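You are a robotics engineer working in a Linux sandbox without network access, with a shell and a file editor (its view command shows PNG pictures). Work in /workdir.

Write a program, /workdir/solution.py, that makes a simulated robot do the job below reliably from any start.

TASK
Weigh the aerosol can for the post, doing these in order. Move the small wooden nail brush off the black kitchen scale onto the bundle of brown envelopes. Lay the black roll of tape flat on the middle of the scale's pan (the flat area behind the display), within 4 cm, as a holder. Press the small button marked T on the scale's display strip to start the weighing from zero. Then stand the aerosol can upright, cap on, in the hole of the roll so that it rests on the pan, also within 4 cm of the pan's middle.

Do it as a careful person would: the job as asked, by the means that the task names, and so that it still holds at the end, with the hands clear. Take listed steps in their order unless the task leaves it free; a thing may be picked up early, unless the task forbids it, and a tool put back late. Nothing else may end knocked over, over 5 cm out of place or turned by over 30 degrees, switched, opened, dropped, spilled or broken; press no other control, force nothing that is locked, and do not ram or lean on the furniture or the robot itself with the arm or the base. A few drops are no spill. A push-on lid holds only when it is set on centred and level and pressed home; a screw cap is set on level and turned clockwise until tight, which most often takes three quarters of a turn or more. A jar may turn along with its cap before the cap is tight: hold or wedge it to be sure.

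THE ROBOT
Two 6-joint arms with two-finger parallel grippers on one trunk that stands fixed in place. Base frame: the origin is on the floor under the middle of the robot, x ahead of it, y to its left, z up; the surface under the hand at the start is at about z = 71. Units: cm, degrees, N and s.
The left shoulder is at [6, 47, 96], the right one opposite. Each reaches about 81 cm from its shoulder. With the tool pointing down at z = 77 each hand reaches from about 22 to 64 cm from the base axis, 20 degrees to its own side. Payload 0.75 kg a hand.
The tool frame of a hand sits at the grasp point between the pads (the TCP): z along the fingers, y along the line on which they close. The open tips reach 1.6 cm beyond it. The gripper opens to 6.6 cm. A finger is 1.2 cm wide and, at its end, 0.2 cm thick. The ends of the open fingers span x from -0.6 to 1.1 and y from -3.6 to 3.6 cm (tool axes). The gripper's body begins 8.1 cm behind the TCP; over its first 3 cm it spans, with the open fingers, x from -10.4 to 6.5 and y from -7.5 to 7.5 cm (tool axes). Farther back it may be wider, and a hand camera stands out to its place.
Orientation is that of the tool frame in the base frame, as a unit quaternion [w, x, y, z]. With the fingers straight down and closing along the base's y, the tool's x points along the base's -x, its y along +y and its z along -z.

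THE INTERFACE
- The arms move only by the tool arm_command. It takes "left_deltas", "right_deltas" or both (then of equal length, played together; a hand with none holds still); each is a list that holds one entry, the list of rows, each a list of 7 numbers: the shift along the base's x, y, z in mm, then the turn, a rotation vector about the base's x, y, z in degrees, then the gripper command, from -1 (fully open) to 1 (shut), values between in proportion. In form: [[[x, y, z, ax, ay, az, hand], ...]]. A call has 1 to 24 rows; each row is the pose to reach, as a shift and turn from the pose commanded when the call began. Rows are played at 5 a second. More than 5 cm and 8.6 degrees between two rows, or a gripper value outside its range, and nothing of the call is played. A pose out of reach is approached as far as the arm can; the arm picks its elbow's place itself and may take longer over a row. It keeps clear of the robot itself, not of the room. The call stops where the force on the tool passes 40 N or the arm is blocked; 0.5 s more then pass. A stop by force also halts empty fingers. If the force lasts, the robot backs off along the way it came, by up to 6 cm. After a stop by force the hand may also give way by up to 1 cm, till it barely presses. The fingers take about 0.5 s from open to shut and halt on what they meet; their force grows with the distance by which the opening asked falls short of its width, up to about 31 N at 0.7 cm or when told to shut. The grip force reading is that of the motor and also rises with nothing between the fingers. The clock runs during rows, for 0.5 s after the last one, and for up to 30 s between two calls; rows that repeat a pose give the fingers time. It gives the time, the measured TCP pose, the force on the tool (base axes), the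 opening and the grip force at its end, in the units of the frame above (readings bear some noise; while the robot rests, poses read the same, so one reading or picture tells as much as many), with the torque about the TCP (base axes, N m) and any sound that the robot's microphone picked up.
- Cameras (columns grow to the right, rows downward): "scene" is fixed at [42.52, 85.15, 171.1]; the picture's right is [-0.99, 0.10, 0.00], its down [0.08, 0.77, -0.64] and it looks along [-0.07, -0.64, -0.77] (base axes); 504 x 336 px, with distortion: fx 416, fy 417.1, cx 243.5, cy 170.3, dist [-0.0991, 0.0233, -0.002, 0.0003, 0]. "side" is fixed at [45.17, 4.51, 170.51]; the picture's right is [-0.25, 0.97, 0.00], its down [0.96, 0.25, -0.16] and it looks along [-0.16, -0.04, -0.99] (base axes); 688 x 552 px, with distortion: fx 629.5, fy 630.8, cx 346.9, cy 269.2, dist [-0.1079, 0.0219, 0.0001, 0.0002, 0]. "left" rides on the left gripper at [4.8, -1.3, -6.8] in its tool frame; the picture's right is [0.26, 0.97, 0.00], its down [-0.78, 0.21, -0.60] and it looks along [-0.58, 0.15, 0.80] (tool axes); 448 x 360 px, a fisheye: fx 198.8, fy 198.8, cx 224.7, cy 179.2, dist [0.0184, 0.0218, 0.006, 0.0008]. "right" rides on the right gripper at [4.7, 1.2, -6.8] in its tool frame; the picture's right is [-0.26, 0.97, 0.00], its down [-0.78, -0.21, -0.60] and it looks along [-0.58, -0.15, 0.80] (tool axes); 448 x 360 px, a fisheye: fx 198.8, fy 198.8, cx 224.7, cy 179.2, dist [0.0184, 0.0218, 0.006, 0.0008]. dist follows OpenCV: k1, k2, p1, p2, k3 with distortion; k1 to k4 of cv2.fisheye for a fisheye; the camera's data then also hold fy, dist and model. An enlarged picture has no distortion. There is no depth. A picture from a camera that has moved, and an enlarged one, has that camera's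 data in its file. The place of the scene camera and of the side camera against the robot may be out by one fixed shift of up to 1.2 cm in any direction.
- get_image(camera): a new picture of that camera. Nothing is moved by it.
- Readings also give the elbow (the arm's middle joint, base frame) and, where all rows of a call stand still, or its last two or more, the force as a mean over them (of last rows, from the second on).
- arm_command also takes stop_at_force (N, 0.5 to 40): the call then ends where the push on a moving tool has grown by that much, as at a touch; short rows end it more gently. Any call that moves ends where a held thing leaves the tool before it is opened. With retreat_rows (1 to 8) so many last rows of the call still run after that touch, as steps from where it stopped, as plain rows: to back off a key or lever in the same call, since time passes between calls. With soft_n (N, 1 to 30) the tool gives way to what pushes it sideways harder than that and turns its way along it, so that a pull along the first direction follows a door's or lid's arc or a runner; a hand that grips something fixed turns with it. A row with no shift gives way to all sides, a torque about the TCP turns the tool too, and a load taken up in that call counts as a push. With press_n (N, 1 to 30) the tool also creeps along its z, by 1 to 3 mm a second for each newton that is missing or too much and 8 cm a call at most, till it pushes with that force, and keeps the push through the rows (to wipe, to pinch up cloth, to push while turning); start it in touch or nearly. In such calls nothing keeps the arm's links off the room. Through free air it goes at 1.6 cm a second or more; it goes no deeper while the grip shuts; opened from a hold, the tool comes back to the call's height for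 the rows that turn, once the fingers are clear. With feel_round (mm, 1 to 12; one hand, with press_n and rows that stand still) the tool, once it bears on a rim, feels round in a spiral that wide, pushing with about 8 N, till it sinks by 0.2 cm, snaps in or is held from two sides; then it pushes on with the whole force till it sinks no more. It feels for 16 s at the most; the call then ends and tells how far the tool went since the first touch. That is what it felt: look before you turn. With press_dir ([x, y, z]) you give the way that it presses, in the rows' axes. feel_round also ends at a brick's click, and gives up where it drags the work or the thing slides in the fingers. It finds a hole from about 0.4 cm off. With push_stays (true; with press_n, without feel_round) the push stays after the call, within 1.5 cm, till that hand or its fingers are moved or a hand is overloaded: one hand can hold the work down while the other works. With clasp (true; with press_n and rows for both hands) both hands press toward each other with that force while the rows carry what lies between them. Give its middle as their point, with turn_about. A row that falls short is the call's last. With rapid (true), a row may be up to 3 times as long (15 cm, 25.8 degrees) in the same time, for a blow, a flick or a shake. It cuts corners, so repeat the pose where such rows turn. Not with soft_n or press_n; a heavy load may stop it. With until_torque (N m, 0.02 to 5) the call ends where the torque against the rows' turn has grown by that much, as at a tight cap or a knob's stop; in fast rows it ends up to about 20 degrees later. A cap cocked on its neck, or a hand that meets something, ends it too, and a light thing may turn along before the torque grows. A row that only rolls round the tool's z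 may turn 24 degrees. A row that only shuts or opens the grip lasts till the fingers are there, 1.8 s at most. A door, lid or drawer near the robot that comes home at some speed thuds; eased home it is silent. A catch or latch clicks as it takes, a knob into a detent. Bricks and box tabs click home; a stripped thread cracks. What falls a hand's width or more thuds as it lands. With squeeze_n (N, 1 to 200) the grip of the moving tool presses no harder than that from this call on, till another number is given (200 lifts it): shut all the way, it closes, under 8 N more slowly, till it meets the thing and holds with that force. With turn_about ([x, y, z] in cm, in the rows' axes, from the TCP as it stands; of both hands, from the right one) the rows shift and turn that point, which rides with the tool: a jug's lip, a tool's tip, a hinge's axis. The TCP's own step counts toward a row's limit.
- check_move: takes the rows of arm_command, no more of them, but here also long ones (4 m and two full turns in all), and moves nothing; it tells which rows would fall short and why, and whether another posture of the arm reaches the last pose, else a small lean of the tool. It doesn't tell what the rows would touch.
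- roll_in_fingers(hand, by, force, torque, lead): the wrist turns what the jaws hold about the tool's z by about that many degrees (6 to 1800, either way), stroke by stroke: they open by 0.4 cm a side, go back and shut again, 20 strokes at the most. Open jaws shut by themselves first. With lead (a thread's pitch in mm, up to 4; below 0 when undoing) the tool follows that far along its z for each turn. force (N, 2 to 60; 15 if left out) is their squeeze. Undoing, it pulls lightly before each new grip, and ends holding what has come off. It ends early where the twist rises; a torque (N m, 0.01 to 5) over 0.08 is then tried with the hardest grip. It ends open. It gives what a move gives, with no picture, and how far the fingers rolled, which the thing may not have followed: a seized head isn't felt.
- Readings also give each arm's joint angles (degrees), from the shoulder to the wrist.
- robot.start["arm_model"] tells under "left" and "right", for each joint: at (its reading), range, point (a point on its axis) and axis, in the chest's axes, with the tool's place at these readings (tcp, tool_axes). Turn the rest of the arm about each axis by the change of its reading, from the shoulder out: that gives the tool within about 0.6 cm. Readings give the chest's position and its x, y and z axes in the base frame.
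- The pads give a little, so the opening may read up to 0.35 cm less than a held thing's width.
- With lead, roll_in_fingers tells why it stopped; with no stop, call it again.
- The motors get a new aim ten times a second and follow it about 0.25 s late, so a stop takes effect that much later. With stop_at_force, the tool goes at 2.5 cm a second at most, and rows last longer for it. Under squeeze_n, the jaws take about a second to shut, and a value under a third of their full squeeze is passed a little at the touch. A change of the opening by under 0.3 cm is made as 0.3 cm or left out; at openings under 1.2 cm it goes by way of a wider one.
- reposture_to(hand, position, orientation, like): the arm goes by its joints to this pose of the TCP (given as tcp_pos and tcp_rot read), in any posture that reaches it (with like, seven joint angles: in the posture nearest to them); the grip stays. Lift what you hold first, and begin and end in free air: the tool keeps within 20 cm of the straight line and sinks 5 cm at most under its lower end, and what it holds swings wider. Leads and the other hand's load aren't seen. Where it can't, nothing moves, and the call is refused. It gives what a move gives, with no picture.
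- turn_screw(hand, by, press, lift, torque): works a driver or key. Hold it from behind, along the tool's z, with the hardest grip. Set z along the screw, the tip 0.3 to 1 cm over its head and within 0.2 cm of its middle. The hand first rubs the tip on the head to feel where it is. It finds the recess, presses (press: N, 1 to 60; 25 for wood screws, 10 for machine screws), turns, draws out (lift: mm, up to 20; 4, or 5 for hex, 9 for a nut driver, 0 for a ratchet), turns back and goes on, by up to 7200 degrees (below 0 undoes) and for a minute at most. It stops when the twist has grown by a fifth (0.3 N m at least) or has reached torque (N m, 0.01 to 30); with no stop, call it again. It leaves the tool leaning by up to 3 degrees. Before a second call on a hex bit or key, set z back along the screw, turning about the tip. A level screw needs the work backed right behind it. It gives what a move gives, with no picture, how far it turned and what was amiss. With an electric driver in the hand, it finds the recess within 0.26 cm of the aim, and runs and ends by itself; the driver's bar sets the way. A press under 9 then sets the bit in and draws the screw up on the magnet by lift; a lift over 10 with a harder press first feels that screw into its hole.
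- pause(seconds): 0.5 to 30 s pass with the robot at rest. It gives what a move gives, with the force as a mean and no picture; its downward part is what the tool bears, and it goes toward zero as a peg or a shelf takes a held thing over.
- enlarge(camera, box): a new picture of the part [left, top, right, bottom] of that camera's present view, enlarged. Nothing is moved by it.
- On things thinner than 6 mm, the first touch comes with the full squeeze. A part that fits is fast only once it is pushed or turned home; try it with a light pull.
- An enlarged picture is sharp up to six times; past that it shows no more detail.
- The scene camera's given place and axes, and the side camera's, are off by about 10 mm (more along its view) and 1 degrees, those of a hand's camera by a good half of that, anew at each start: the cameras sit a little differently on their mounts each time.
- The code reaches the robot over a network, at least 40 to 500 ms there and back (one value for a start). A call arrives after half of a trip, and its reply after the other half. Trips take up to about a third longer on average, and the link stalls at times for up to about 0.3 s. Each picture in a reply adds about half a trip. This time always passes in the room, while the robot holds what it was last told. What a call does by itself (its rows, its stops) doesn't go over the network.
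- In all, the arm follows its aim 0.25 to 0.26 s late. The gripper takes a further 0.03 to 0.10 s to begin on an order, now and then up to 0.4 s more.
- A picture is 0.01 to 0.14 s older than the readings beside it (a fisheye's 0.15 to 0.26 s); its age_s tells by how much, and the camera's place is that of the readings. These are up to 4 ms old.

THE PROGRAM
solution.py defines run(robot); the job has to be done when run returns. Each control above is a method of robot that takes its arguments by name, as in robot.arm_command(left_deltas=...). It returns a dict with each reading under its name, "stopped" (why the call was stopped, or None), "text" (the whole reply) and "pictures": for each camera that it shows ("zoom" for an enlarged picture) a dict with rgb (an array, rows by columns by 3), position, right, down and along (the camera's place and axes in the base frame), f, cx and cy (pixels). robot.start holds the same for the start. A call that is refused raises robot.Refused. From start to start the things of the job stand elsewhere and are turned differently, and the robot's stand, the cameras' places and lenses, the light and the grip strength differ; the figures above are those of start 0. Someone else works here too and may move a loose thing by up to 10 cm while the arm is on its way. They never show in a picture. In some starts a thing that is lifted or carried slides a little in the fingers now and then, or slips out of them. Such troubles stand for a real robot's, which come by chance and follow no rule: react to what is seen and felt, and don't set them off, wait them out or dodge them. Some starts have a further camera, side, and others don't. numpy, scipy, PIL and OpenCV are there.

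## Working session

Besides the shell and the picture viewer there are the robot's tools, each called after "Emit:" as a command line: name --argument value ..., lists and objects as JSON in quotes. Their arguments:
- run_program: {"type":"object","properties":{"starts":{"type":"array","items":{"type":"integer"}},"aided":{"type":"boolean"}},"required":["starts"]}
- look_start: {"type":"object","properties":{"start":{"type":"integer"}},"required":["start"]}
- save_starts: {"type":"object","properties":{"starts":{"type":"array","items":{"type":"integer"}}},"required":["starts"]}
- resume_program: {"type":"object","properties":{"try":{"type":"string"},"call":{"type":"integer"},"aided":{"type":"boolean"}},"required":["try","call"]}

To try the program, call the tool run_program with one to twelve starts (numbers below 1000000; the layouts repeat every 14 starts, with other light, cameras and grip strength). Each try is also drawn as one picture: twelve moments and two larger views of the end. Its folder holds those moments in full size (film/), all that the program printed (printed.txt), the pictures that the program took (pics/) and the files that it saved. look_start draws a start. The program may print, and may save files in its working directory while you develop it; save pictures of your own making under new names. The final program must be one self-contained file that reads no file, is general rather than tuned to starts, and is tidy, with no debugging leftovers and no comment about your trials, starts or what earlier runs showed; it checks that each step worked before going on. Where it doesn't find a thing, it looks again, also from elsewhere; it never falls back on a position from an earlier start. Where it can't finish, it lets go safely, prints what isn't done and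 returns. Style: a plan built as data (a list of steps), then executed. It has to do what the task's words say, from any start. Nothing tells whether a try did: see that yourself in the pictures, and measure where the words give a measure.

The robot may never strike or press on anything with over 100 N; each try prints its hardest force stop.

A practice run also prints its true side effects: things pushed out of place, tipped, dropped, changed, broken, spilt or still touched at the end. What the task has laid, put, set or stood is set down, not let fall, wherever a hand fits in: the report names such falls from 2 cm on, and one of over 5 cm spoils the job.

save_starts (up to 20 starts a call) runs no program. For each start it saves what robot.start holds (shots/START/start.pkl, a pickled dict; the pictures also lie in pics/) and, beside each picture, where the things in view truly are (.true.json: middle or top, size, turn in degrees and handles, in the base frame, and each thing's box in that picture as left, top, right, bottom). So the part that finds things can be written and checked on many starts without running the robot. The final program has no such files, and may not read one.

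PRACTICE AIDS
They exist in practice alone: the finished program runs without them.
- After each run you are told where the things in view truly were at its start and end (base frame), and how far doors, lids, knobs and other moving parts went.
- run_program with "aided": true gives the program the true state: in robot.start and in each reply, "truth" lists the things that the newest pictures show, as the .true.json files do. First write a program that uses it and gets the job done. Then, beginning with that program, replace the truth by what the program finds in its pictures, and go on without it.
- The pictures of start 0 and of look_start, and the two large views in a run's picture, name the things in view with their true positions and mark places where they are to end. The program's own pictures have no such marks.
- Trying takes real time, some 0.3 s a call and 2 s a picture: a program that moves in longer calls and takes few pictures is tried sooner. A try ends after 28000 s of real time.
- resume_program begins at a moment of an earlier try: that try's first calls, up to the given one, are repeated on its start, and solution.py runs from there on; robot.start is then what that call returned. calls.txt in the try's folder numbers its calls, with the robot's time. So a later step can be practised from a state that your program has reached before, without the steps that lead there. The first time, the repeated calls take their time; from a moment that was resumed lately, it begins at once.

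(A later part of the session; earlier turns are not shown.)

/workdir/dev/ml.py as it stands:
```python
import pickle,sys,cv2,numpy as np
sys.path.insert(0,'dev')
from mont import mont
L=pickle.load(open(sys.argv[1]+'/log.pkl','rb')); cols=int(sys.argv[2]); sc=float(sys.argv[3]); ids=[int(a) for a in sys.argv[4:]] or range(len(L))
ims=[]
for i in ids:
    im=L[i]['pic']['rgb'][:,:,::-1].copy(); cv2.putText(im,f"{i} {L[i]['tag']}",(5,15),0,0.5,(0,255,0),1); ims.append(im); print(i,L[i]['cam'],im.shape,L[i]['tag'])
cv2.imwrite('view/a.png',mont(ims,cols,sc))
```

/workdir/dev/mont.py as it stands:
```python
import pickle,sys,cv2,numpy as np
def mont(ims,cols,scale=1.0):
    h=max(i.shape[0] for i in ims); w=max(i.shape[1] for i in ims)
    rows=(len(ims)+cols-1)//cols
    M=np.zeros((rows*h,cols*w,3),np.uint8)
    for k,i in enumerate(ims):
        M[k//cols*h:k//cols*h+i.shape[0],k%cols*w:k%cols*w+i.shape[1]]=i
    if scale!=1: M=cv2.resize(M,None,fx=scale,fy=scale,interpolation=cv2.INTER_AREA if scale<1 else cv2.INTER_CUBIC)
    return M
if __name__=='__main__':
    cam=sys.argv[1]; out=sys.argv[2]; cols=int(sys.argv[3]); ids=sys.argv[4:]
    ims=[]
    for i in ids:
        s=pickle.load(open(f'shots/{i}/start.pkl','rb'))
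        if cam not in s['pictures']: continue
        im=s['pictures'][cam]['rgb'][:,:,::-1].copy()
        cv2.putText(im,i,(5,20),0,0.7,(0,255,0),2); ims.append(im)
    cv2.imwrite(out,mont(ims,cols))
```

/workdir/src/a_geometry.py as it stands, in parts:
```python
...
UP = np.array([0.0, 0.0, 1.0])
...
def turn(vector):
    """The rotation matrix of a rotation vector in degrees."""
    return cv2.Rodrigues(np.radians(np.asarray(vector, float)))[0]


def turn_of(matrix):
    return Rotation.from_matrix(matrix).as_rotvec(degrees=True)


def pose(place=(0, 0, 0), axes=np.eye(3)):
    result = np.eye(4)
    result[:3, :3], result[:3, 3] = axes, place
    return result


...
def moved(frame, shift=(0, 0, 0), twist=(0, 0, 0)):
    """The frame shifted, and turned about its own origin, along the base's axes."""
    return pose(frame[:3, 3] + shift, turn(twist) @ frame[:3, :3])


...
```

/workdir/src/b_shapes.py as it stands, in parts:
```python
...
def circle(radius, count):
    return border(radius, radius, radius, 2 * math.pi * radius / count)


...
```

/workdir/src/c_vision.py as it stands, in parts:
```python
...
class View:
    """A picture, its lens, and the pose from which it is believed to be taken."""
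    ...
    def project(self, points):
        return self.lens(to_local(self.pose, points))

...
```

```bash
cd /workdir; cat > dev/t_fr.py <<'E'
exec(open('dev/t_err.py').read().split("if __name__")[0])
np.set_printoptions(precision=2,suppress=True,linewidth=200)
C=pickle.load(open('runs/004_start2/calls.pkl','rb')); h='right'
def tool(st,h):
    q=st[h+'_tcp_rot']; return pose(st[h+'_tcp_pos'],Rotation.from_quat(list(q[1:])+list(q[:1])).as_matrix())
S=np.array([6,-47,96.]); Y=np.array([0,1.,0])
def fk(q):
    R0=turn(UP*q[0]); e=S+30.58*(R0@turn(Y*(q[1]+11.24)))[:,2]; R2=R0@turn(Y*(q[1]+q[2])); w=e+30*R2[:,2]; R3=R2@turn(UP*q[3]); R=R3@turn(Y*q[4])@turn(UP*q[5])
    return pose(w+19.97*R[:,2],R),np.array([S,S,e,w,w,w]),np.array([UP,R0[:,1],R0[:,1],R2[:,2],R3[:,1],R[:,2]])
def jac(q):
    T,p,a=fk(q); return np.vstack([np.radians(np.cross(a,T[:3,3]-p)).T,a.T])
cmd=tool(C[0][2],h); X=[];W=[]
for i,(n,kw,r) in enumerate(C):
    if n=='refused': print(kw); continue
    if h+'_tcp_pos' not in r: continue
    if h+'_deltas' in kw:
        row=np.array(kw[h+'_deltas'][0][-1]); cmd=moved(cmd,row[:3]/10,row[3:6])
    q=np.array(r[h+'_joint angles'])[[0,1,3,4,5,6]]; T=tool(r,h); J=jac(q)
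    if n=='reposture_to': cmd=pose(kw['position'],Rotation.from_quat(kw['orientation'][1:]+kw['orientation'][:1]).as_matrix())
    e=np.r_[cmd[:3,3]-T[:3,3],turn_of(cmd[:3,:3]@T[:3,:3].T)]; dq=np.linalg.solve(J,e)
    w=np.r_[np.array(r[h+'_contact_force']),np.array(r[h+'_torque'])]; tau=-(J[:3].T@w[:3]/np.radians(1)/100+J[3:].T@w[3:])
    if 2<=i<33: X.append(dq);W.append(tau)
    if 2<i<15 or i>=33: print(i,n[:3],'tcp',T[:3,3],'fk',(fk(q)[0][:3,3]-T[:3,3]).round(1),'e',e[:3].round(1),'dq',dq.round(1),'tau',tau.round(1),'Fz',w[2],(r['stopped'] or '')[:60])
X=np.array(X);W=np.array(W)
for j in range(6):
    c=np.polyfit(W[:,j],X[:,j],1); print(j,c,np.std(X[:,j]-np.polyval(c,W[:,j])),X[:,j].min(),X[:,j].max())
for i in (35,49): print([l for l in C[i][2]['text'].split('\n') if not l.startswith(('left','right_','chest'))])
E
python3 dev/t_fr.py; python3 dev/ml.py runs/004_start2 4 1 0 1 2 3 4 5 6 7 >/dev/null
```

```text
3 arm tcp [33.91 -3.61 85.71] fk [ 0. -0. -0.] e [ 0.2  0.6 -0.3] dq [ 0.6  0.9 -1.  -1.3 -0.7  1.4] tau [-0.  -0.5 -5.   0.1 -3.4  0. ] Fz 3.4 
4 arm tcp [34.27 -3.82 85.72] fk [ 0.1 -0.   0. ] e [0.2 0.3 0.3] dq [ 0.3  0.  -0.6 -1.5 -0.2  1.6] tau [-0.5 -1.6 -2.3 -0.1 -0.8 -0. ] Fz -3.0 
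5 arm tcp [34.63 -3.58 86.18] fk [-0.1  0.  -0.1] e [ 0.3  0.3 -0.1] dq [ 0.4  0.7 -1.  -1.5  0.1  1.5] tau [ 0.  -2.1 -6.2  0.1 -3.1  0. ] Fz -1.5 
6 arm tcp [ 34.74 -15.18  91.59] fk [0.  0.  0.1] e [-0.   0.1  0.8] dq [ 0.3 -0.9 -0.2 -0.5  0.4  1. ] tau [-0.6 -0.1  5.2 -0.   3.7 -0. ] Fz -3.0 
7 arm tcp [ 34.56 -15.52  91.07] fk [ 0.  0. -0.] e [0.2 0.2 0.5] dq [ 0.1 -0.5 -0.1 -0.5 -0.4  0.9] tau [-0.3  0.1  4.6  0.1  2.6 -0. ] Fz -0.4 
8 arm tcp [ 34.5  -15.59  90.79] fk [-0.1 -0.  -0. ] e [-0.   0.2  0.5] dq [ 0.3 -0.6 -0.1 -0.3 -0.2  0.7] tau [ 0.   0.3  4.1  0.2  2.2 -0. ] Fz 0.3 
9 arm tcp [33.98 -2.34 95.02] fk [ 0. -0. -0.] e [-0.2  0.2  0. ] dq [ 0.4  0.4 -0.8 -0.4  0.7  0.4] tau [ 0.3 -2.6 -6.6  0.1 -3.9  0. ] Fz -5.4 
10 arm tcp [33.52 -2.16 95.03] fk [-0. -0.  0.] e [-0.1  0.2  0.2] dq [ 0.4  0.3 -0.9 -0.5  0.7  0.7] tau [ 0.3 -2.7 -6.  -0.  -3.3  0. ] Fz -5.7 
11 arm tcp [35.39 -3.22 94.94] fk [-0.  0.  0.] e [ 0.1  0.2 -0.1] dq [ 0.1  0.5 -0.8 -0.4  0.3  0.3] tau [-0.2 -0.6 -3.7  0.  -2.9  0. ] Fz -0.1 
12 arm tcp [35.61 -3.6  84.02] fk [-0.  0.  0.] e [-0.1  0.1 -0.6] dq [ 0.4  0.9 -0.4 -0.7  0.2  0.9] tau [ 0.7  3.4  3.   0.2  0.7 -0. ] Fz 6.3 
13 arm tcp [35.67 -3.5  82.67] fk [-0.  0. -0.] e [-0.   0.1 -0.5] dq [ 0.3  0.9 -0.7 -0.8  0.3  0.9] tau [ 0.7  2.3  1.   0.2 -0.3 -0. ] Fz 5.3 
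14 arm tcp [35.09 -3.52 81.78] fk [-0.  0.  0.] e [-0.1  0.1 -0.5] dq [ 0.4  0.8 -0.4 -0.7  0.2  0.9] tau [ 0.2  2.7  2.3  0.1  0.4 -0. ] Fz 5.1 
33 arm tcp [ 33.91 -13.45  82.5 ] fk [-0.  0. -0.] e [ 0.2 -0.1 -0.8] dq [ 0.   1.4 -0.6 -0.7  0.1  0.8] tau [-0.3  2.4  2.4  0.   0.4  0.1] Fz 5.4 
34 arm tcp [ 34.03 -13.92  77.02] fk [-0.  0.  0.] e [ 0.1 -0.2 -0.8] dq [-0.1  1.4 -0.6 -0.7  0.1  0.5] tau [-0.5  2.6  2.6 -0.3  0.5 -0. ] Fz 5.1 
35 arm tcp [ 33.9  -14.33  72.76] fk [-0. -0. -0.] e [ 0.3  0.2 -3.6] dq [ 0.1  5.5 -1.8 -0.8 -3.5  0.8] tau [-0.1 -1.   0.9  0.   1.2  0. ] Fz -5.3 stopped in row 10 (right hand): the force on the tool change
36 arm tcp [ 33.78 -14.46  72.77] fk [-0.1 -0.  -0. ] e [ 0.4  0.3 -3.6] dq [ 0.1  5.5 -1.8 -0.8 -4.1  0.9] tau [-0.  -1.3  0.7 -0.   1.1 -0. ] Fz -5.9 
37 arm tcp [ 33.97 -14.25  72.76] fk [ 0.  -0.1 -0. ] e [ 0.2  0.1 -4.6] dq [ 0.1  6.9 -2.  -0.7 -4.5  0.8] tau [-0.3  1.3 -0.8 -0.  -1.2  0. ] Fz 6.1 
38 arm tcp [ 33.96 -14.29  72.48] fk [ 0. -0. -0.] e [ 0.2  0.2 -5.3] dq [ 0.2  8.  -2.3 -0.8 -5.3  0.8] tau [ 0.3  5.6 -2.   0.1 -3.1 -0. ] Fz 21.1 
39 arm tcp [ 33.7  -14.6   72.48] fk [ 0.  0. -0.] e [ 0.5  0.5 -3.3] dq [ 0.2  5.2 -1.8 -0.7 -4.1  0.7] tau [-0.  -0.6  4.5  0.   3.3  0. ] Fz -10.2 
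40 arm tcp [ 33.66 -14.62  74.27] fk [ 0. -0. -0.] e [ 0.5  0.5 -3.1] dq [ 0.1  4.7 -1.3 -0.7 -4.3  0.7] tau [-0.1 -1.6  2.7  0.   2.5  0. ] Fz -9.8 
41 arm tcp [ 33.55 -14.77  77.91] fk [-0.  -0.1 -0. ] e [ 0.6  0.6 -2.7] dq [ 0.2  3.8 -0.6 -0.6 -4.9  0.6] tau [-0.1 -4.1 -2.6 -0.   0.1 -0. ] Fz -9.7 
42 arm tcp [ 33.72 -14.71  72.62] fk [-0. -0. -0.] e [ 0.5  0.6 -6.4] dq [ 0.3  9.7 -2.6 -0.8 -7.9  0.9] tau [-0.1 -3.  -2.5 -0.  -0.4 -0. ] Fz -5.7 stopped in row 16 (right hand): the force on the tool change
43 arm tcp [ 33.62 -14.77  77.03] fk [ 0.  -0.  -0.1] e [ 0.6  0.6 -5.8] dq [ 0.2  7.9 -0.5 -0.7 -8.9  0.9] tau [-0.1 -3.3 -0.9 -0.1  0.9 -0. ] Fz -9.7 
44 arm tcp [ 33.84 -14.54  77.06] fk [-0. -0. -0.] e [  0.3   0.4 -13.9] dq [  0.3  18.3  -0.   -0.7 -18.9   0.8] tau [-0.   0.5  0.9  0.1  0.7  0.1] Fz -0.5 stopped in row 4 (right hand): the force on the tool changed
45 arm tcp [ 33.54 -14.94  83.83] fk [0. 0. 0.] e [  0.6   0.8 -12.6] dq [  0.3  13.2   5.9  -0.6 -21.7   0.7] tau [ 0.2 -3.6 -2.4  0.1  0.2  0. ] Fz -9.1 
46 arm tcp [38.55 -5.21 82.37] fk [-0.  0. -0.] e [  0.5   0.5 -14.1] dq [  0.2  12.9   4.8  -0.7 -18.5   0.5] tau [-0.3 -2.6 -6.5 -0.  -3.9  0.1] Fz -0.1 
47 arm tcp [38.41 -5.43 77.92] fk [-0. -0. -0.] e [  0.5   0.5 -14.1] dq [  0.1  15.1   0.5  -0.7 -16.4   0.5] tau [ 1.  -0.4 -4.   0.3 -3.  -0.1] Fz 4.3 
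48 arm tcp [38.45 -5.41 76.43] fk [-0.   0.   0.1] e [  0.4   0.4 -14.1] dq [  0.1  15.6  -0.5  -0.6 -16.    0.4] tau [ 0.1  1.  -1.7 -0.  -2.1 -0. ] Fz 5.7 
49 arm tcp [38.56 -5.28 75.81] fk [-0.  0.  0.] e [  0.3   0.1 -14.3] dq [  0.   15.9  -0.8  -0.5 -15.5   0.3] tau [ 0.1  3.4  2.6 -0.   0.5 -0. ] Fz 5.4 
52 arm tcp [38.54 -5.33 74.43] fk [ 0.  -0.1 -0. ] e [  0.3   0.2 -12.9] dq [  0.1  15.1  -2.3  -0.5 -13.2   0.3] tau [ 0.1  3.6  1.7  0.1 -0.3  0. ] Fz 7.4 
55 arm tcp [38.05 -5.96 75.71] fk [ 0. -0. -0.] e [  0.8   0.8 -10.2] dq [  0.   11.5  -1.   -0.5 -13.2   0.3] tau [ 0.  -1.8  2.7 -0.   3.1 -0. ] Fz -9.5 
57 arm tcp [ 30.8  -24.   102.07] fk [-0. -0.  0.] e [ -0.   -0.2 -12.2] dq [  0.1   3.6  20.9  -0.7 -25.8   1.1] tau [-0.2  0.1  4.5  0.   3.2  0. ] Fz 1.7 
58 rep tcp [ 37.97 -17.98 101.89] fk [ 0. -0.  0.] e [ 0.  -0.   0.1] dq [ 0.2 -0.   0.1  1.2 -0.5 -1. ] tau [ 0.5  3.3  3.6 -0.1  1.3  0. ] Fz 8.8 
59 arm tcp [ 36.57  -4.77 101.2 ] fk [-0.  0. -0.] e [0.2 0.4 0.9] dq [-0.1 -0.3 -1.2 -0.8  0.6  0.6] tau [ 0.4  0.8 -3.4 -0.  -0.5  0. ] Fz -0.8 
61 arm tcp [ 37.22  -4.61 101.27] fk [-0.  0. -0.] e [0.4 0.2 0.9] dq [-0.3 -0.2 -1.2 -0.5  0.6  0.6] tau [-0.9  0.5 -3.6  0.1 -0.6 -0. ] Fz -1.2 
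62 arm tcp [ 36.91  -4.08 100.64] fk [-0.   0.  -0.1] e [-0.   0.2  0.4] dq [ 0.1 -0.2 -0.3  0.  -0.1 -0.1] tau [ 0.4  2.8  2.  -0.   0.7  0. ] Fz 6.2 
63 arm tcp [41.56  3.7  94.85] fk [-0.  -0.  -0.1] e [0.3 0.2 0.9] dq [-0.1 -0.3 -0.8 -0.3  0.1  0.2] tau [-0.4  2.6 -2.1 -0.   0.3 -0.1] Fz 3.8 
65 arm tcp [39.51  4.68 95.51] fk [ 0. -0. -0.] e [-0.1 -0.1  2.8] dq [ 0.  -2.9  0.5 -0.1  0.  -0.1] tau [ 0.4 -5.   0.5  0.  -0.3  0. ] Fz -9.0 
66 arm tcp [38.56  3.36 95.87] fk [-0. -0. -0.] e [-0.2 -0.1  3. ] dq [ 0.2 -3.1  0.4  0.8 -0.3 -0.8] tau [-0.3 -3.7  1.7  0.1 -0.5  0. ] Fz -5.3 
67 arm tcp [38.9  -3.51 94.55] fk [ 0.  0. -0.] e [ 0.1 -0.2  2.2] dq [-0.3 -2.3  0.5 -0.7 -1.1  0.7] tau [-0.5 -4.1  1.3  0.1 -1.  -0. ] Fz -6.9 
69 arm tcp [39.48 -3.97 94.85] fk [-0. -0. -0.] e [ 0.  -0.1  2.2] dq [-0.2 -2.4  0.3 -0.4 -0.3  0.5] tau [-0.8 -4.4  0.6  0.1 -0.8 -0. ] Fz -8.7 
70 arm tcp [39.31 -4.94 94.57] fk [ 0. -0. -0.] e [0.  0.  2.1] dq [-0.1 -2.2  0.2 -0.3 -0.6  0.4] tau [-0.  -4.3  1.  -0.1 -1.1 -0. ] Fz -7.5 
71 arm tcp [42.69 -1.29 90.18] fk [-0.   0.  -0.1] e [0.2 0.3 0.7] dq [ 0.2 -0.2 -0.7  0.7 -0.1 -0.7] tau [ 0.1  2.8 -1.7  0.1  0.7  0.1] Fz 5.7 
73 arm tcp [41.79  0.07 90.17] fk [-0.  0. -0.] e [0.  0.4 0.7] dq [ 0.3 -0.2 -0.6  0.5 -0.1 -0.7] tau [ 0.3  1.9 -2.4 -0.   0.5  0.1] Fz 3.9 
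74 arm tcp [41.7   0.52 89.62] fk [ 0. -0. -0.] e [0.1 0.5 0.8] dq [ 0.3 -0.3 -0.8  0.5 -0.2 -0.6] tau [ 0.7  2.5 -1.8 -0.2  0.5  0. ] Fz 5.7 
0 [0.12 0.25] 0.15966564747354692 -0.13859303120781974 0.5665483465229096
1 [ 0.06 -0.03] 0.9665169227872489 -1.8856428544190575 1.125911240080299
2 [ 0.07 -0.48] 0.26695854132352553 -1.2805177912441545 0.3277590698061134
3 [-0.23 -0.45] 0.39129200722072555 -1.461252516695807 0.17597393179103898
4 [0.  0.2] 0.37773625251669757 -0.6543353931898579 0.8742023538920868
5 [0.33 0.59] 0.43967752776423913 -0.17013442666979128 1.5506803448684117
['t: 50.3', "right joints allow a turn about the tool's z of: [160.0, -180.0]", "stopped in row 10 (right hand): the force on the tool changed by as much as was asked; the commanded pose now lies on the row's line, as far along as the tool got"]
['t: 70.1', "right joints allow a turn about the tool's z of: [160.0, -180.0]"]
```

View /workdir/view/a.png

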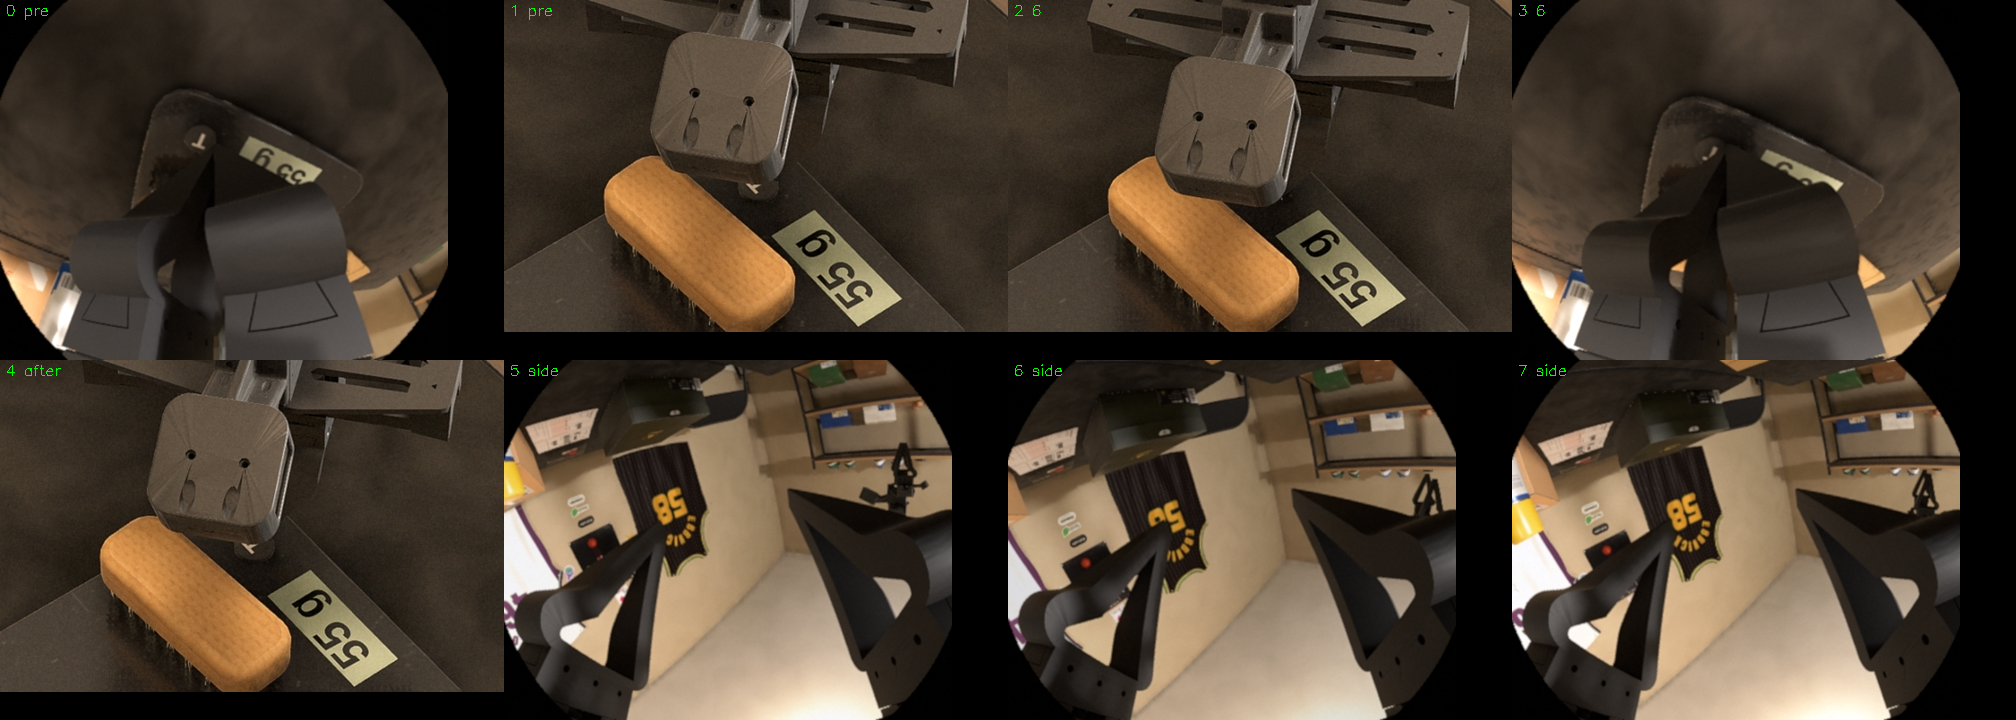

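```bash
cd /workdir
cat > dev/t_pl.py <<'E'
exec(open('dev/t_err.py').read().split("if __name__")[0])
ims=[]
for s,cam in ((9,'scene'),(3,'side'),(8,'scene'),(2,'side')):
    v=View(pickle.load(open(f'shots/{s}/start.pkl','rb'))['pictures'][cam]); im=(255*(v.rgb[:,:,::-1]/255)**.6).astype(np.uint8).copy()
    for (x,z,c) in ((15,77,(0,0,255)),(20,77,(0,255,0)),(15,83,(255,0,0)),(20,83,(0,255,255))):
        for p in v.project(np.array([[x,y,z] for y in np.arange(-58,59,4)])): cv2.circle(im,tuple(np.round(p).astype(int)),1,c,-1)
    ims.append(cv2.resize(im,(688,int(688*im.shape[0]/im.shape[1]))))
cv2.imwrite('view/a.png',mont(ims,2))
E
python3 dev/t_pl.py
```

```text
(no output)
```

View /workdir/view/a.png

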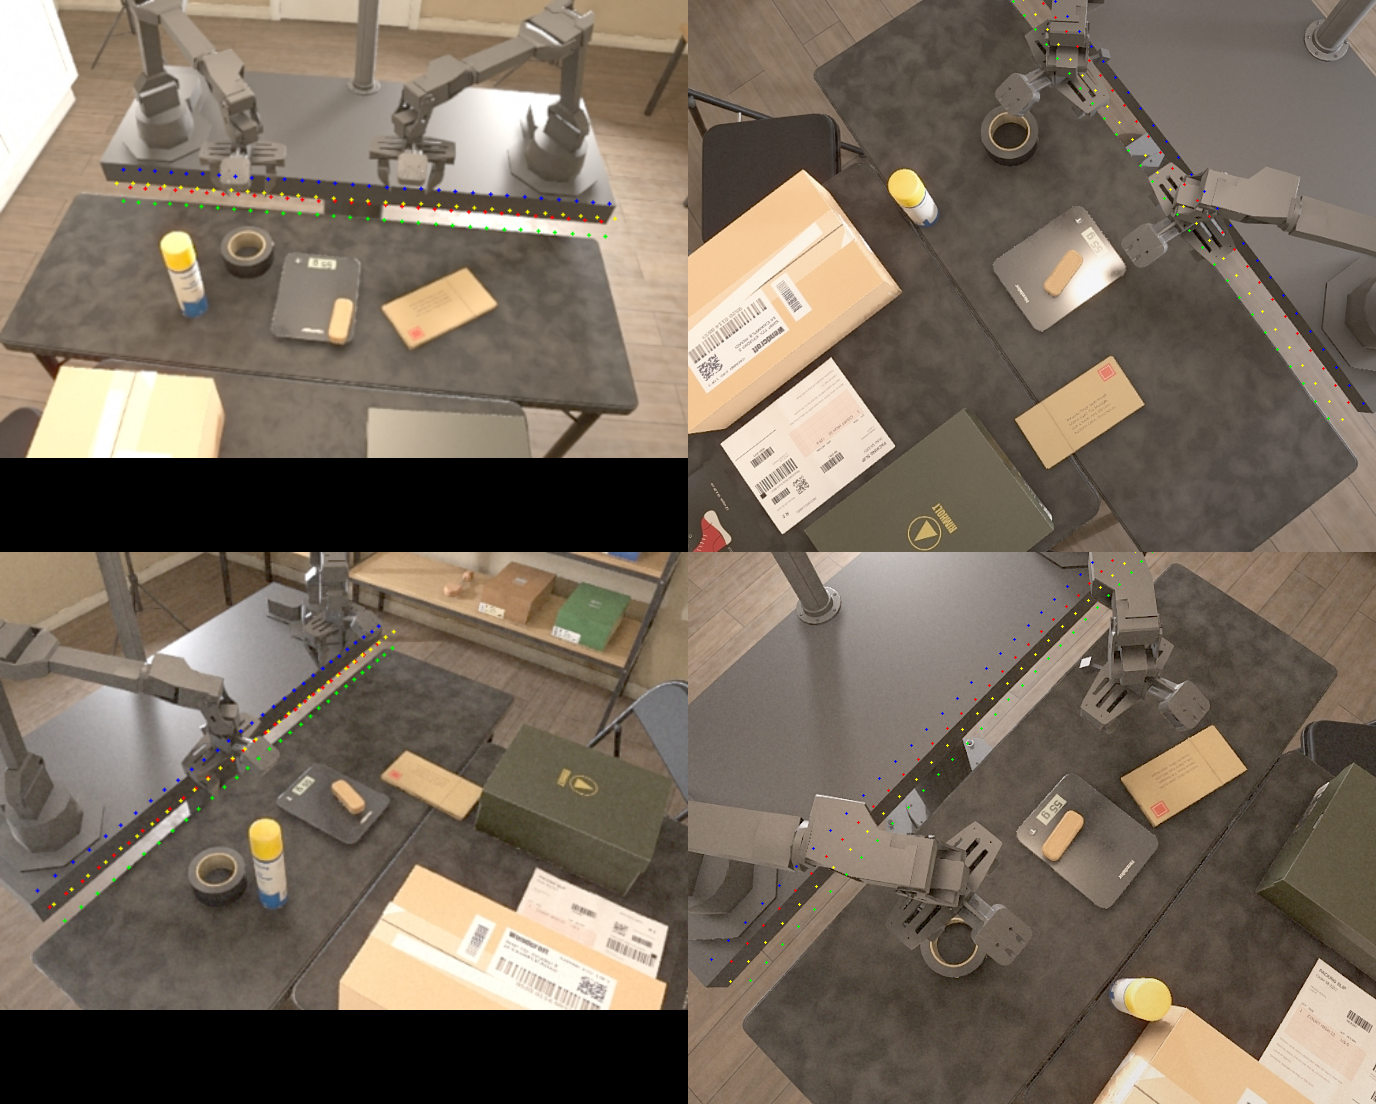

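```bash
cd /workdir; ls -la . src dev runs; cat src/a_geometry.py src/b_shapes.py
```

```text
.:
total 48
drwxr-xr-x  9 agent agent 4096 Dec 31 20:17 .
drwxr-xr-x 22 root  root  4096 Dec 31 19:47 ..
drwxr-xr-x  2 agent agent 4096 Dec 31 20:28 dev
drwxr-xr-x  2 agent agent 4096 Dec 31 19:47 pics
drwxr-xr-x  9 agent agent 4096 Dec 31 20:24 runs
drwxr-xr-x 22 agent agent 4096 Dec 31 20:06 shots
-rw-r--r--  1 agent agent 5061 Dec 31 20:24 solution.py
drwxr-xr-x  2 agent agent 4096 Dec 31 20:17 src
drwxr-xr-x  3 agent agent 4096 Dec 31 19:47 start0
drwxr-xr-x  2 agent agent 4096 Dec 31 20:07 view

dev:
total 3012
drwxr-xr-x 2 agent agent    4096 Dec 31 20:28 .
drwxr-xr-x 9 agent agent    4096 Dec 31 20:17 ..
-rw-r--r-- 1 agent agent    2665 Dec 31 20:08 base0.py
-rw-r--r-- 1 agent agent    1761 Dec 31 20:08 e1.py
-rw-r--r-- 1 agent agent    2196 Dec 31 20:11 e2.py
-rw-r--r-- 1 agent agent    2396 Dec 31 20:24 e3.py
-rw-r--r-- 1 agent agent 3004442 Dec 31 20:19 err.pkl
-rw-r--r-- 1 agent agent     459 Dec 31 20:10 ml.py
-rw-r--r-- 1 agent agent     833 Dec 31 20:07 mont.py
-rw-r--r-- 1 agent agent    1040 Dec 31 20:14 rect.py
-rw-r--r-- 1 agent agent    1569 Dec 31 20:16 rect2.py
-rw-r--r-- 1 agent agent     654 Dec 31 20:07 summ.py
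-rw-r--r-- 1 agent agent    1767 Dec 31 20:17 t_err.py
-rw-r--r-- 1 agent agent    1825 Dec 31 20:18 t_err2.py
-rw-r--r-- 1 agent agent    1401 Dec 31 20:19 t_err3.py
-rw-r--r-- 1 agent agent     931 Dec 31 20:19 t_f.py
-rw-r--r-- 1 agent agent    2048 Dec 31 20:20 t_f2.py
-rw-r--r-- 1 agent agent    3263 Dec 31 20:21 t_f3.py
-rw-r--r-- 1 agent agent    1885 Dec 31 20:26 t_fr.py
-rw-r--r-- 1 agent agent     598 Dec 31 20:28 t_pl.py

runs:
total 36
drwxr-xr-x 9 agent agent 4096 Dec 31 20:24 .
drwxr-xr-x 9 agent agent 4096 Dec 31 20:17 ..
drwxr-xr-x 4 agent agent 4096 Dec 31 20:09 002_start0
drwxr-xr-x 4 agent agent 4096 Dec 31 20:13 003_start13
drwxr-xr-x 4 agent agent 4096 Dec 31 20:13 003_start2
drwxr-xr-x 4 agent agent 4096 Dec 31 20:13 003_start3
drwxr-xr-x 4 agent agent 4096 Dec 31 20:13 003_start4
drwxr-xr-x 4 agent agent 4096 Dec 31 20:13 003_start6
drwxr-xr-x 4 agent agent 4096 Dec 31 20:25 004_start2

src:
total 32
drwxr-xr-x 2 agent agent  4096 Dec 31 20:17 .
drwxr-xr-x 9 agent agent  4096 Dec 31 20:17 ..
-rw-r--r-- 1 agent agent  2242 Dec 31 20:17 a_geometry.py
-rw-r--r-- 1 agent agent  5003 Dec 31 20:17 b_shapes.py
-rw-r--r-- 1 agent agent 10768 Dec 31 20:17 c_vision.py
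"""Weigh the aerosol can: clear the scale, lay the tape roll on it, tare, stand the can in the roll.

The things are found by fitting edge models of them to the pictures.  One filter holds their
places together with the errors of the cameras and of the arms, so that every move is aimed
at what was last seen.  Units: cm, degrees, N; poses are 4 x 4 matrices in the base frame.
"""
import math
from collections import namedtuple

import cv2
import numpy as np
from scipy.spatial.transform import Rotation

TABLE = 71.0
UP = np.array([0.0, 0.0, 1.0])
HANDS = ("left", "right")


# ---------------------------------------------------------------- geometry

def unit(v):
    v = np.asarray(v, float)
    return v / (np.linalg.norm(v, axis=-1, keepdims=True) + 1e-12)


def turn(vector):
    """The rotation matrix of a rotation vector in degrees."""
    return cv2.Rodrigues(np.radians(np.asarray(vector, float)))[0]


def turn_of(matrix):
    return Rotation.from_matrix(matrix).as_rotvec(degrees=True)


def pose(place=(0, 0, 0), axes=np.eye(3)):
    result = np.eye(4)
    result[:3, :3], result[:3, 3] = axes, place
    return result


def flat_pose(x, y, z, yaw):
    return pose((x, y, z), turn(UP * yaw))


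def moved(frame, shift=(0, 0, 0), twist=(0, 0, 0)):
    """The frame shifted, and turned about its own origin, along the base's axes."""
    return pose(frame[:3, 3] + shift, turn(twist) @ frame[:3, :3])


def inverse(frame):
    return pose(-frame[:3, 3] @ frame[:3, :3], frame[:3, :3].T)


def to_base(frame, points):
    return np.asarray(points, float) @ frame[:3, :3].T + frame[:3, 3]


def to_local(frame, points):
    return (np.asarray(points, float) - frame[:3, 3]) @ frame[:3, :3]


def bearing(vector):
    return math.degrees(math.atan2(vector[1], vector[0]))


def level(angle):
    """The horizontal unit vector with this bearing."""
    return np.array([math.cos(math.radians(angle)), math.sin(math.radians(angle)), 0.0])


def between(a, b):
    return math.degrees(math.acos(np.clip(unit(a) @ unit(b), -1, 1)))


def apart(a, b):
    """The horizontal distance of two points."""
    return math.hypot(a[0] - b[0], a[1] - b[1])


def wrap(angle, period=360):
    return (angle + period / 2) % period - period / 2


# ---------------------------------------------------------------- what the things look like
# A thing's frame sits in the middle of its foot.  An outline is a set of points on edges, each
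# with the edge's direction, the way out of the surface that it bounds, and the picture channel
# that drops along that way (SHADE: the brightness steps either way).

BRIGHT, WARM, YELLOW, BLUE, SHADE = range(5)
Outline = namedtuple("Outline", "points along out channel weight")

SCALE_TOP, PAN, BUTTON, DISPLAY = 1.8, (0.0, 1.8, 1.8), (5.5, -8.5, 2.1), (0.0, -8.48, 1.8)
BRUSH_TOP, BRUSH_WIDTH = 3.4, 3.6
BUNDLE_TOP = 1.4
TAPE_TOP, TAPE_HOLE, TAPE_CORE, TAPE_RIM = 4.8, 3.8, 4.1, 5.75
CAN_RADIUS, CAN_TOP, CAP_FOOT = 2.85, 21.6, 16.5


def border(half_x, half_y, corner, pitch):
    """Points round a rounded rectangle, and the outward normals there."""
    points, normals = [], []
    for k in range(4):
        out, side = level(90 * k), level(90 * k + 90)
        reach, span = (half_x, half_y - corner) if k % 2 == 0 else (half_y, half_x - corner)
        count = math.ceil(2 * span / pitch)
        for i in range(count):
            points.append(out * reach + side * span * ((2 * i + 1) / count - 1))
            normals.append(out)
        count = round(corner * math.pi / 2 / pitch)
        for i in range(count):
            normals.append(level(90 * (k + (i + 0.5) / count)))
            points.append(out * (reach - corner) + side * span + normals[-1] * corner)
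    return np.array(points), np.array(normals)


def circle(radius, count):
    return border(radius, radius, radius, 2 * math.pi * radius / count)


def edge(points, along, out, channel, weight=1.0):
    count = len(points)
    return Outline(points, np.broadcast_to(along, points.shape), np.broadcast_to(out, points.shape),
                   np.full(count, channel), np.full(count, weight))


def join(*parts):
    return Outline(*(np.concatenate(field) for field in zip(*parts)))


def select(outline, keep):
    return Outline(*(field[keep] for field in outline))


def flat_edge(ring, middle, channel, weight=1.0, sense=1):
    points, normals = ring
    return edge(points + middle, np.cross(UP, normals), sense * normals, channel, weight)


def block_edge(ring, low, high, eye, channel):
    """The silhouette of a block: its foot on the sides that face the eye, else its top."""
    points, normals = ring
    facing = ((eye - points) * normals).sum(1) > 0
    return flat_edge(ring, np.where(facing, low, high)[:, None] * UP, channel)


def band_edge(radius, height, eye, near, out, channel, weight=1.0):
    """The near or the far half of a circle round an upright cylinder."""
    points, normals = circle(radius, 28)
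    facing = (unit((eye - points) * (1, 1, 0)) * normals).sum(1)
    part = edge(points + UP * height, np.cross(UP, normals), out(normals), channel, weight)
    return select(part, facing > 0.3 if near else facing < -0.1)


def flank_edge(radius, low, high, count, eye, channel, weight=1.0):
    """The two straight silhouettes of an upright cylinder."""
    swing = math.degrees(math.acos(radius / max(apart(eye, (0, 0)), radius)))
    heights = np.linspace(low, high, count)[:, None] * UP
    normals = (level(bearing(eye) + swing), level(bearing(eye) - swing))
    return join(*(edge(heights + radius * normal, UP, normal, channel, weight) for normal in normals))


SCALE_OUTLINE = join(
    flat_edge(border(8.5, 11.0, 2.2, 1.5), UP * 1.7, SHADE, 0.5),
    flat_edge(border(3.0, 1.2, 0.0, 0.6), DISPLAY, BRIGHT),
    flat_edge(border(2.05, 0.3, 0.0, 0.7), (0.0, 9.1, SCALE_TOP), BRIGHT, 0.7),
    flat_edge(circle(0.3, 4), BUTTON, BRIGHT, 0.7))
TAPE_OUTLINE = join(
    flat_edge(circle(TAPE_CORE, 36), UP * TAPE_TOP, WARM),
    flat_edge(circle(TAPE_HOLE, 36), UP * TAPE_TOP, WARM, 0.7, -1),
    flat_edge(circle(TAPE_RIM, 36), UP * TAPE_TOP, SHADE, 0.5))
BRUSH_RING = border(4.7, 1.77, 1.3, 0.55)
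BUNDLE_RING = border(11.1, 5.6, 0.0, 1.2)


def can_outline(eye):
    return join(
        flank_edge(2.8, CAP_FOOT + 0.3, 20.6, 7, eye, YELLOW),
        flank_edge(CAN_RADIUS, 5.5, 15.0, 14, eye, SHADE),
        flank_edge(CAN_RADIUS, 0.8, 3.5, 4, eye, BLUE, 0.5),
        band_edge(2.6, CAN_TOP - 0.1, eye, eye[2] < CAN_TOP, lambda n: UP, YELLOW),
        band_edge(CAN_RADIUS, CAP_FOOT, eye, True, lambda n: -UP, YELLOW),
        band_edge(CAN_RADIUS, CAP_FOOT - 0.95, eye, True, lambda n: UP, BRIGHT),
        band_edge(CAN_RADIUS, 0.45, eye, True, lambda n: -UP, BLUE, 0.5))


# height: where most of the outline lies; period: the turn after which it looks the same (0: any)
Shape = namedtuple("Shape", "outline height period")
SHAPES = {
    "scale": Shape(lambda eye: SCALE_OUTLINE, SCALE_TOP, 360),
    "bundle": Shape(lambda eye: block_edge(BUNDLE_RING, 0.2, BUNDLE_TOP, eye, WARM), 1.0, 180),
    "brush": Shape(lambda eye: block_edge(BRUSH_RING, 1.6, BRUSH_TOP - 0.25, eye, WARM), 2.6, 180),
    "tape": Shape(lambda eye: TAPE_OUTLINE, TAPE_TOP, 0),
    "can": Shape(can_outline, 16.0, 0),
}
```

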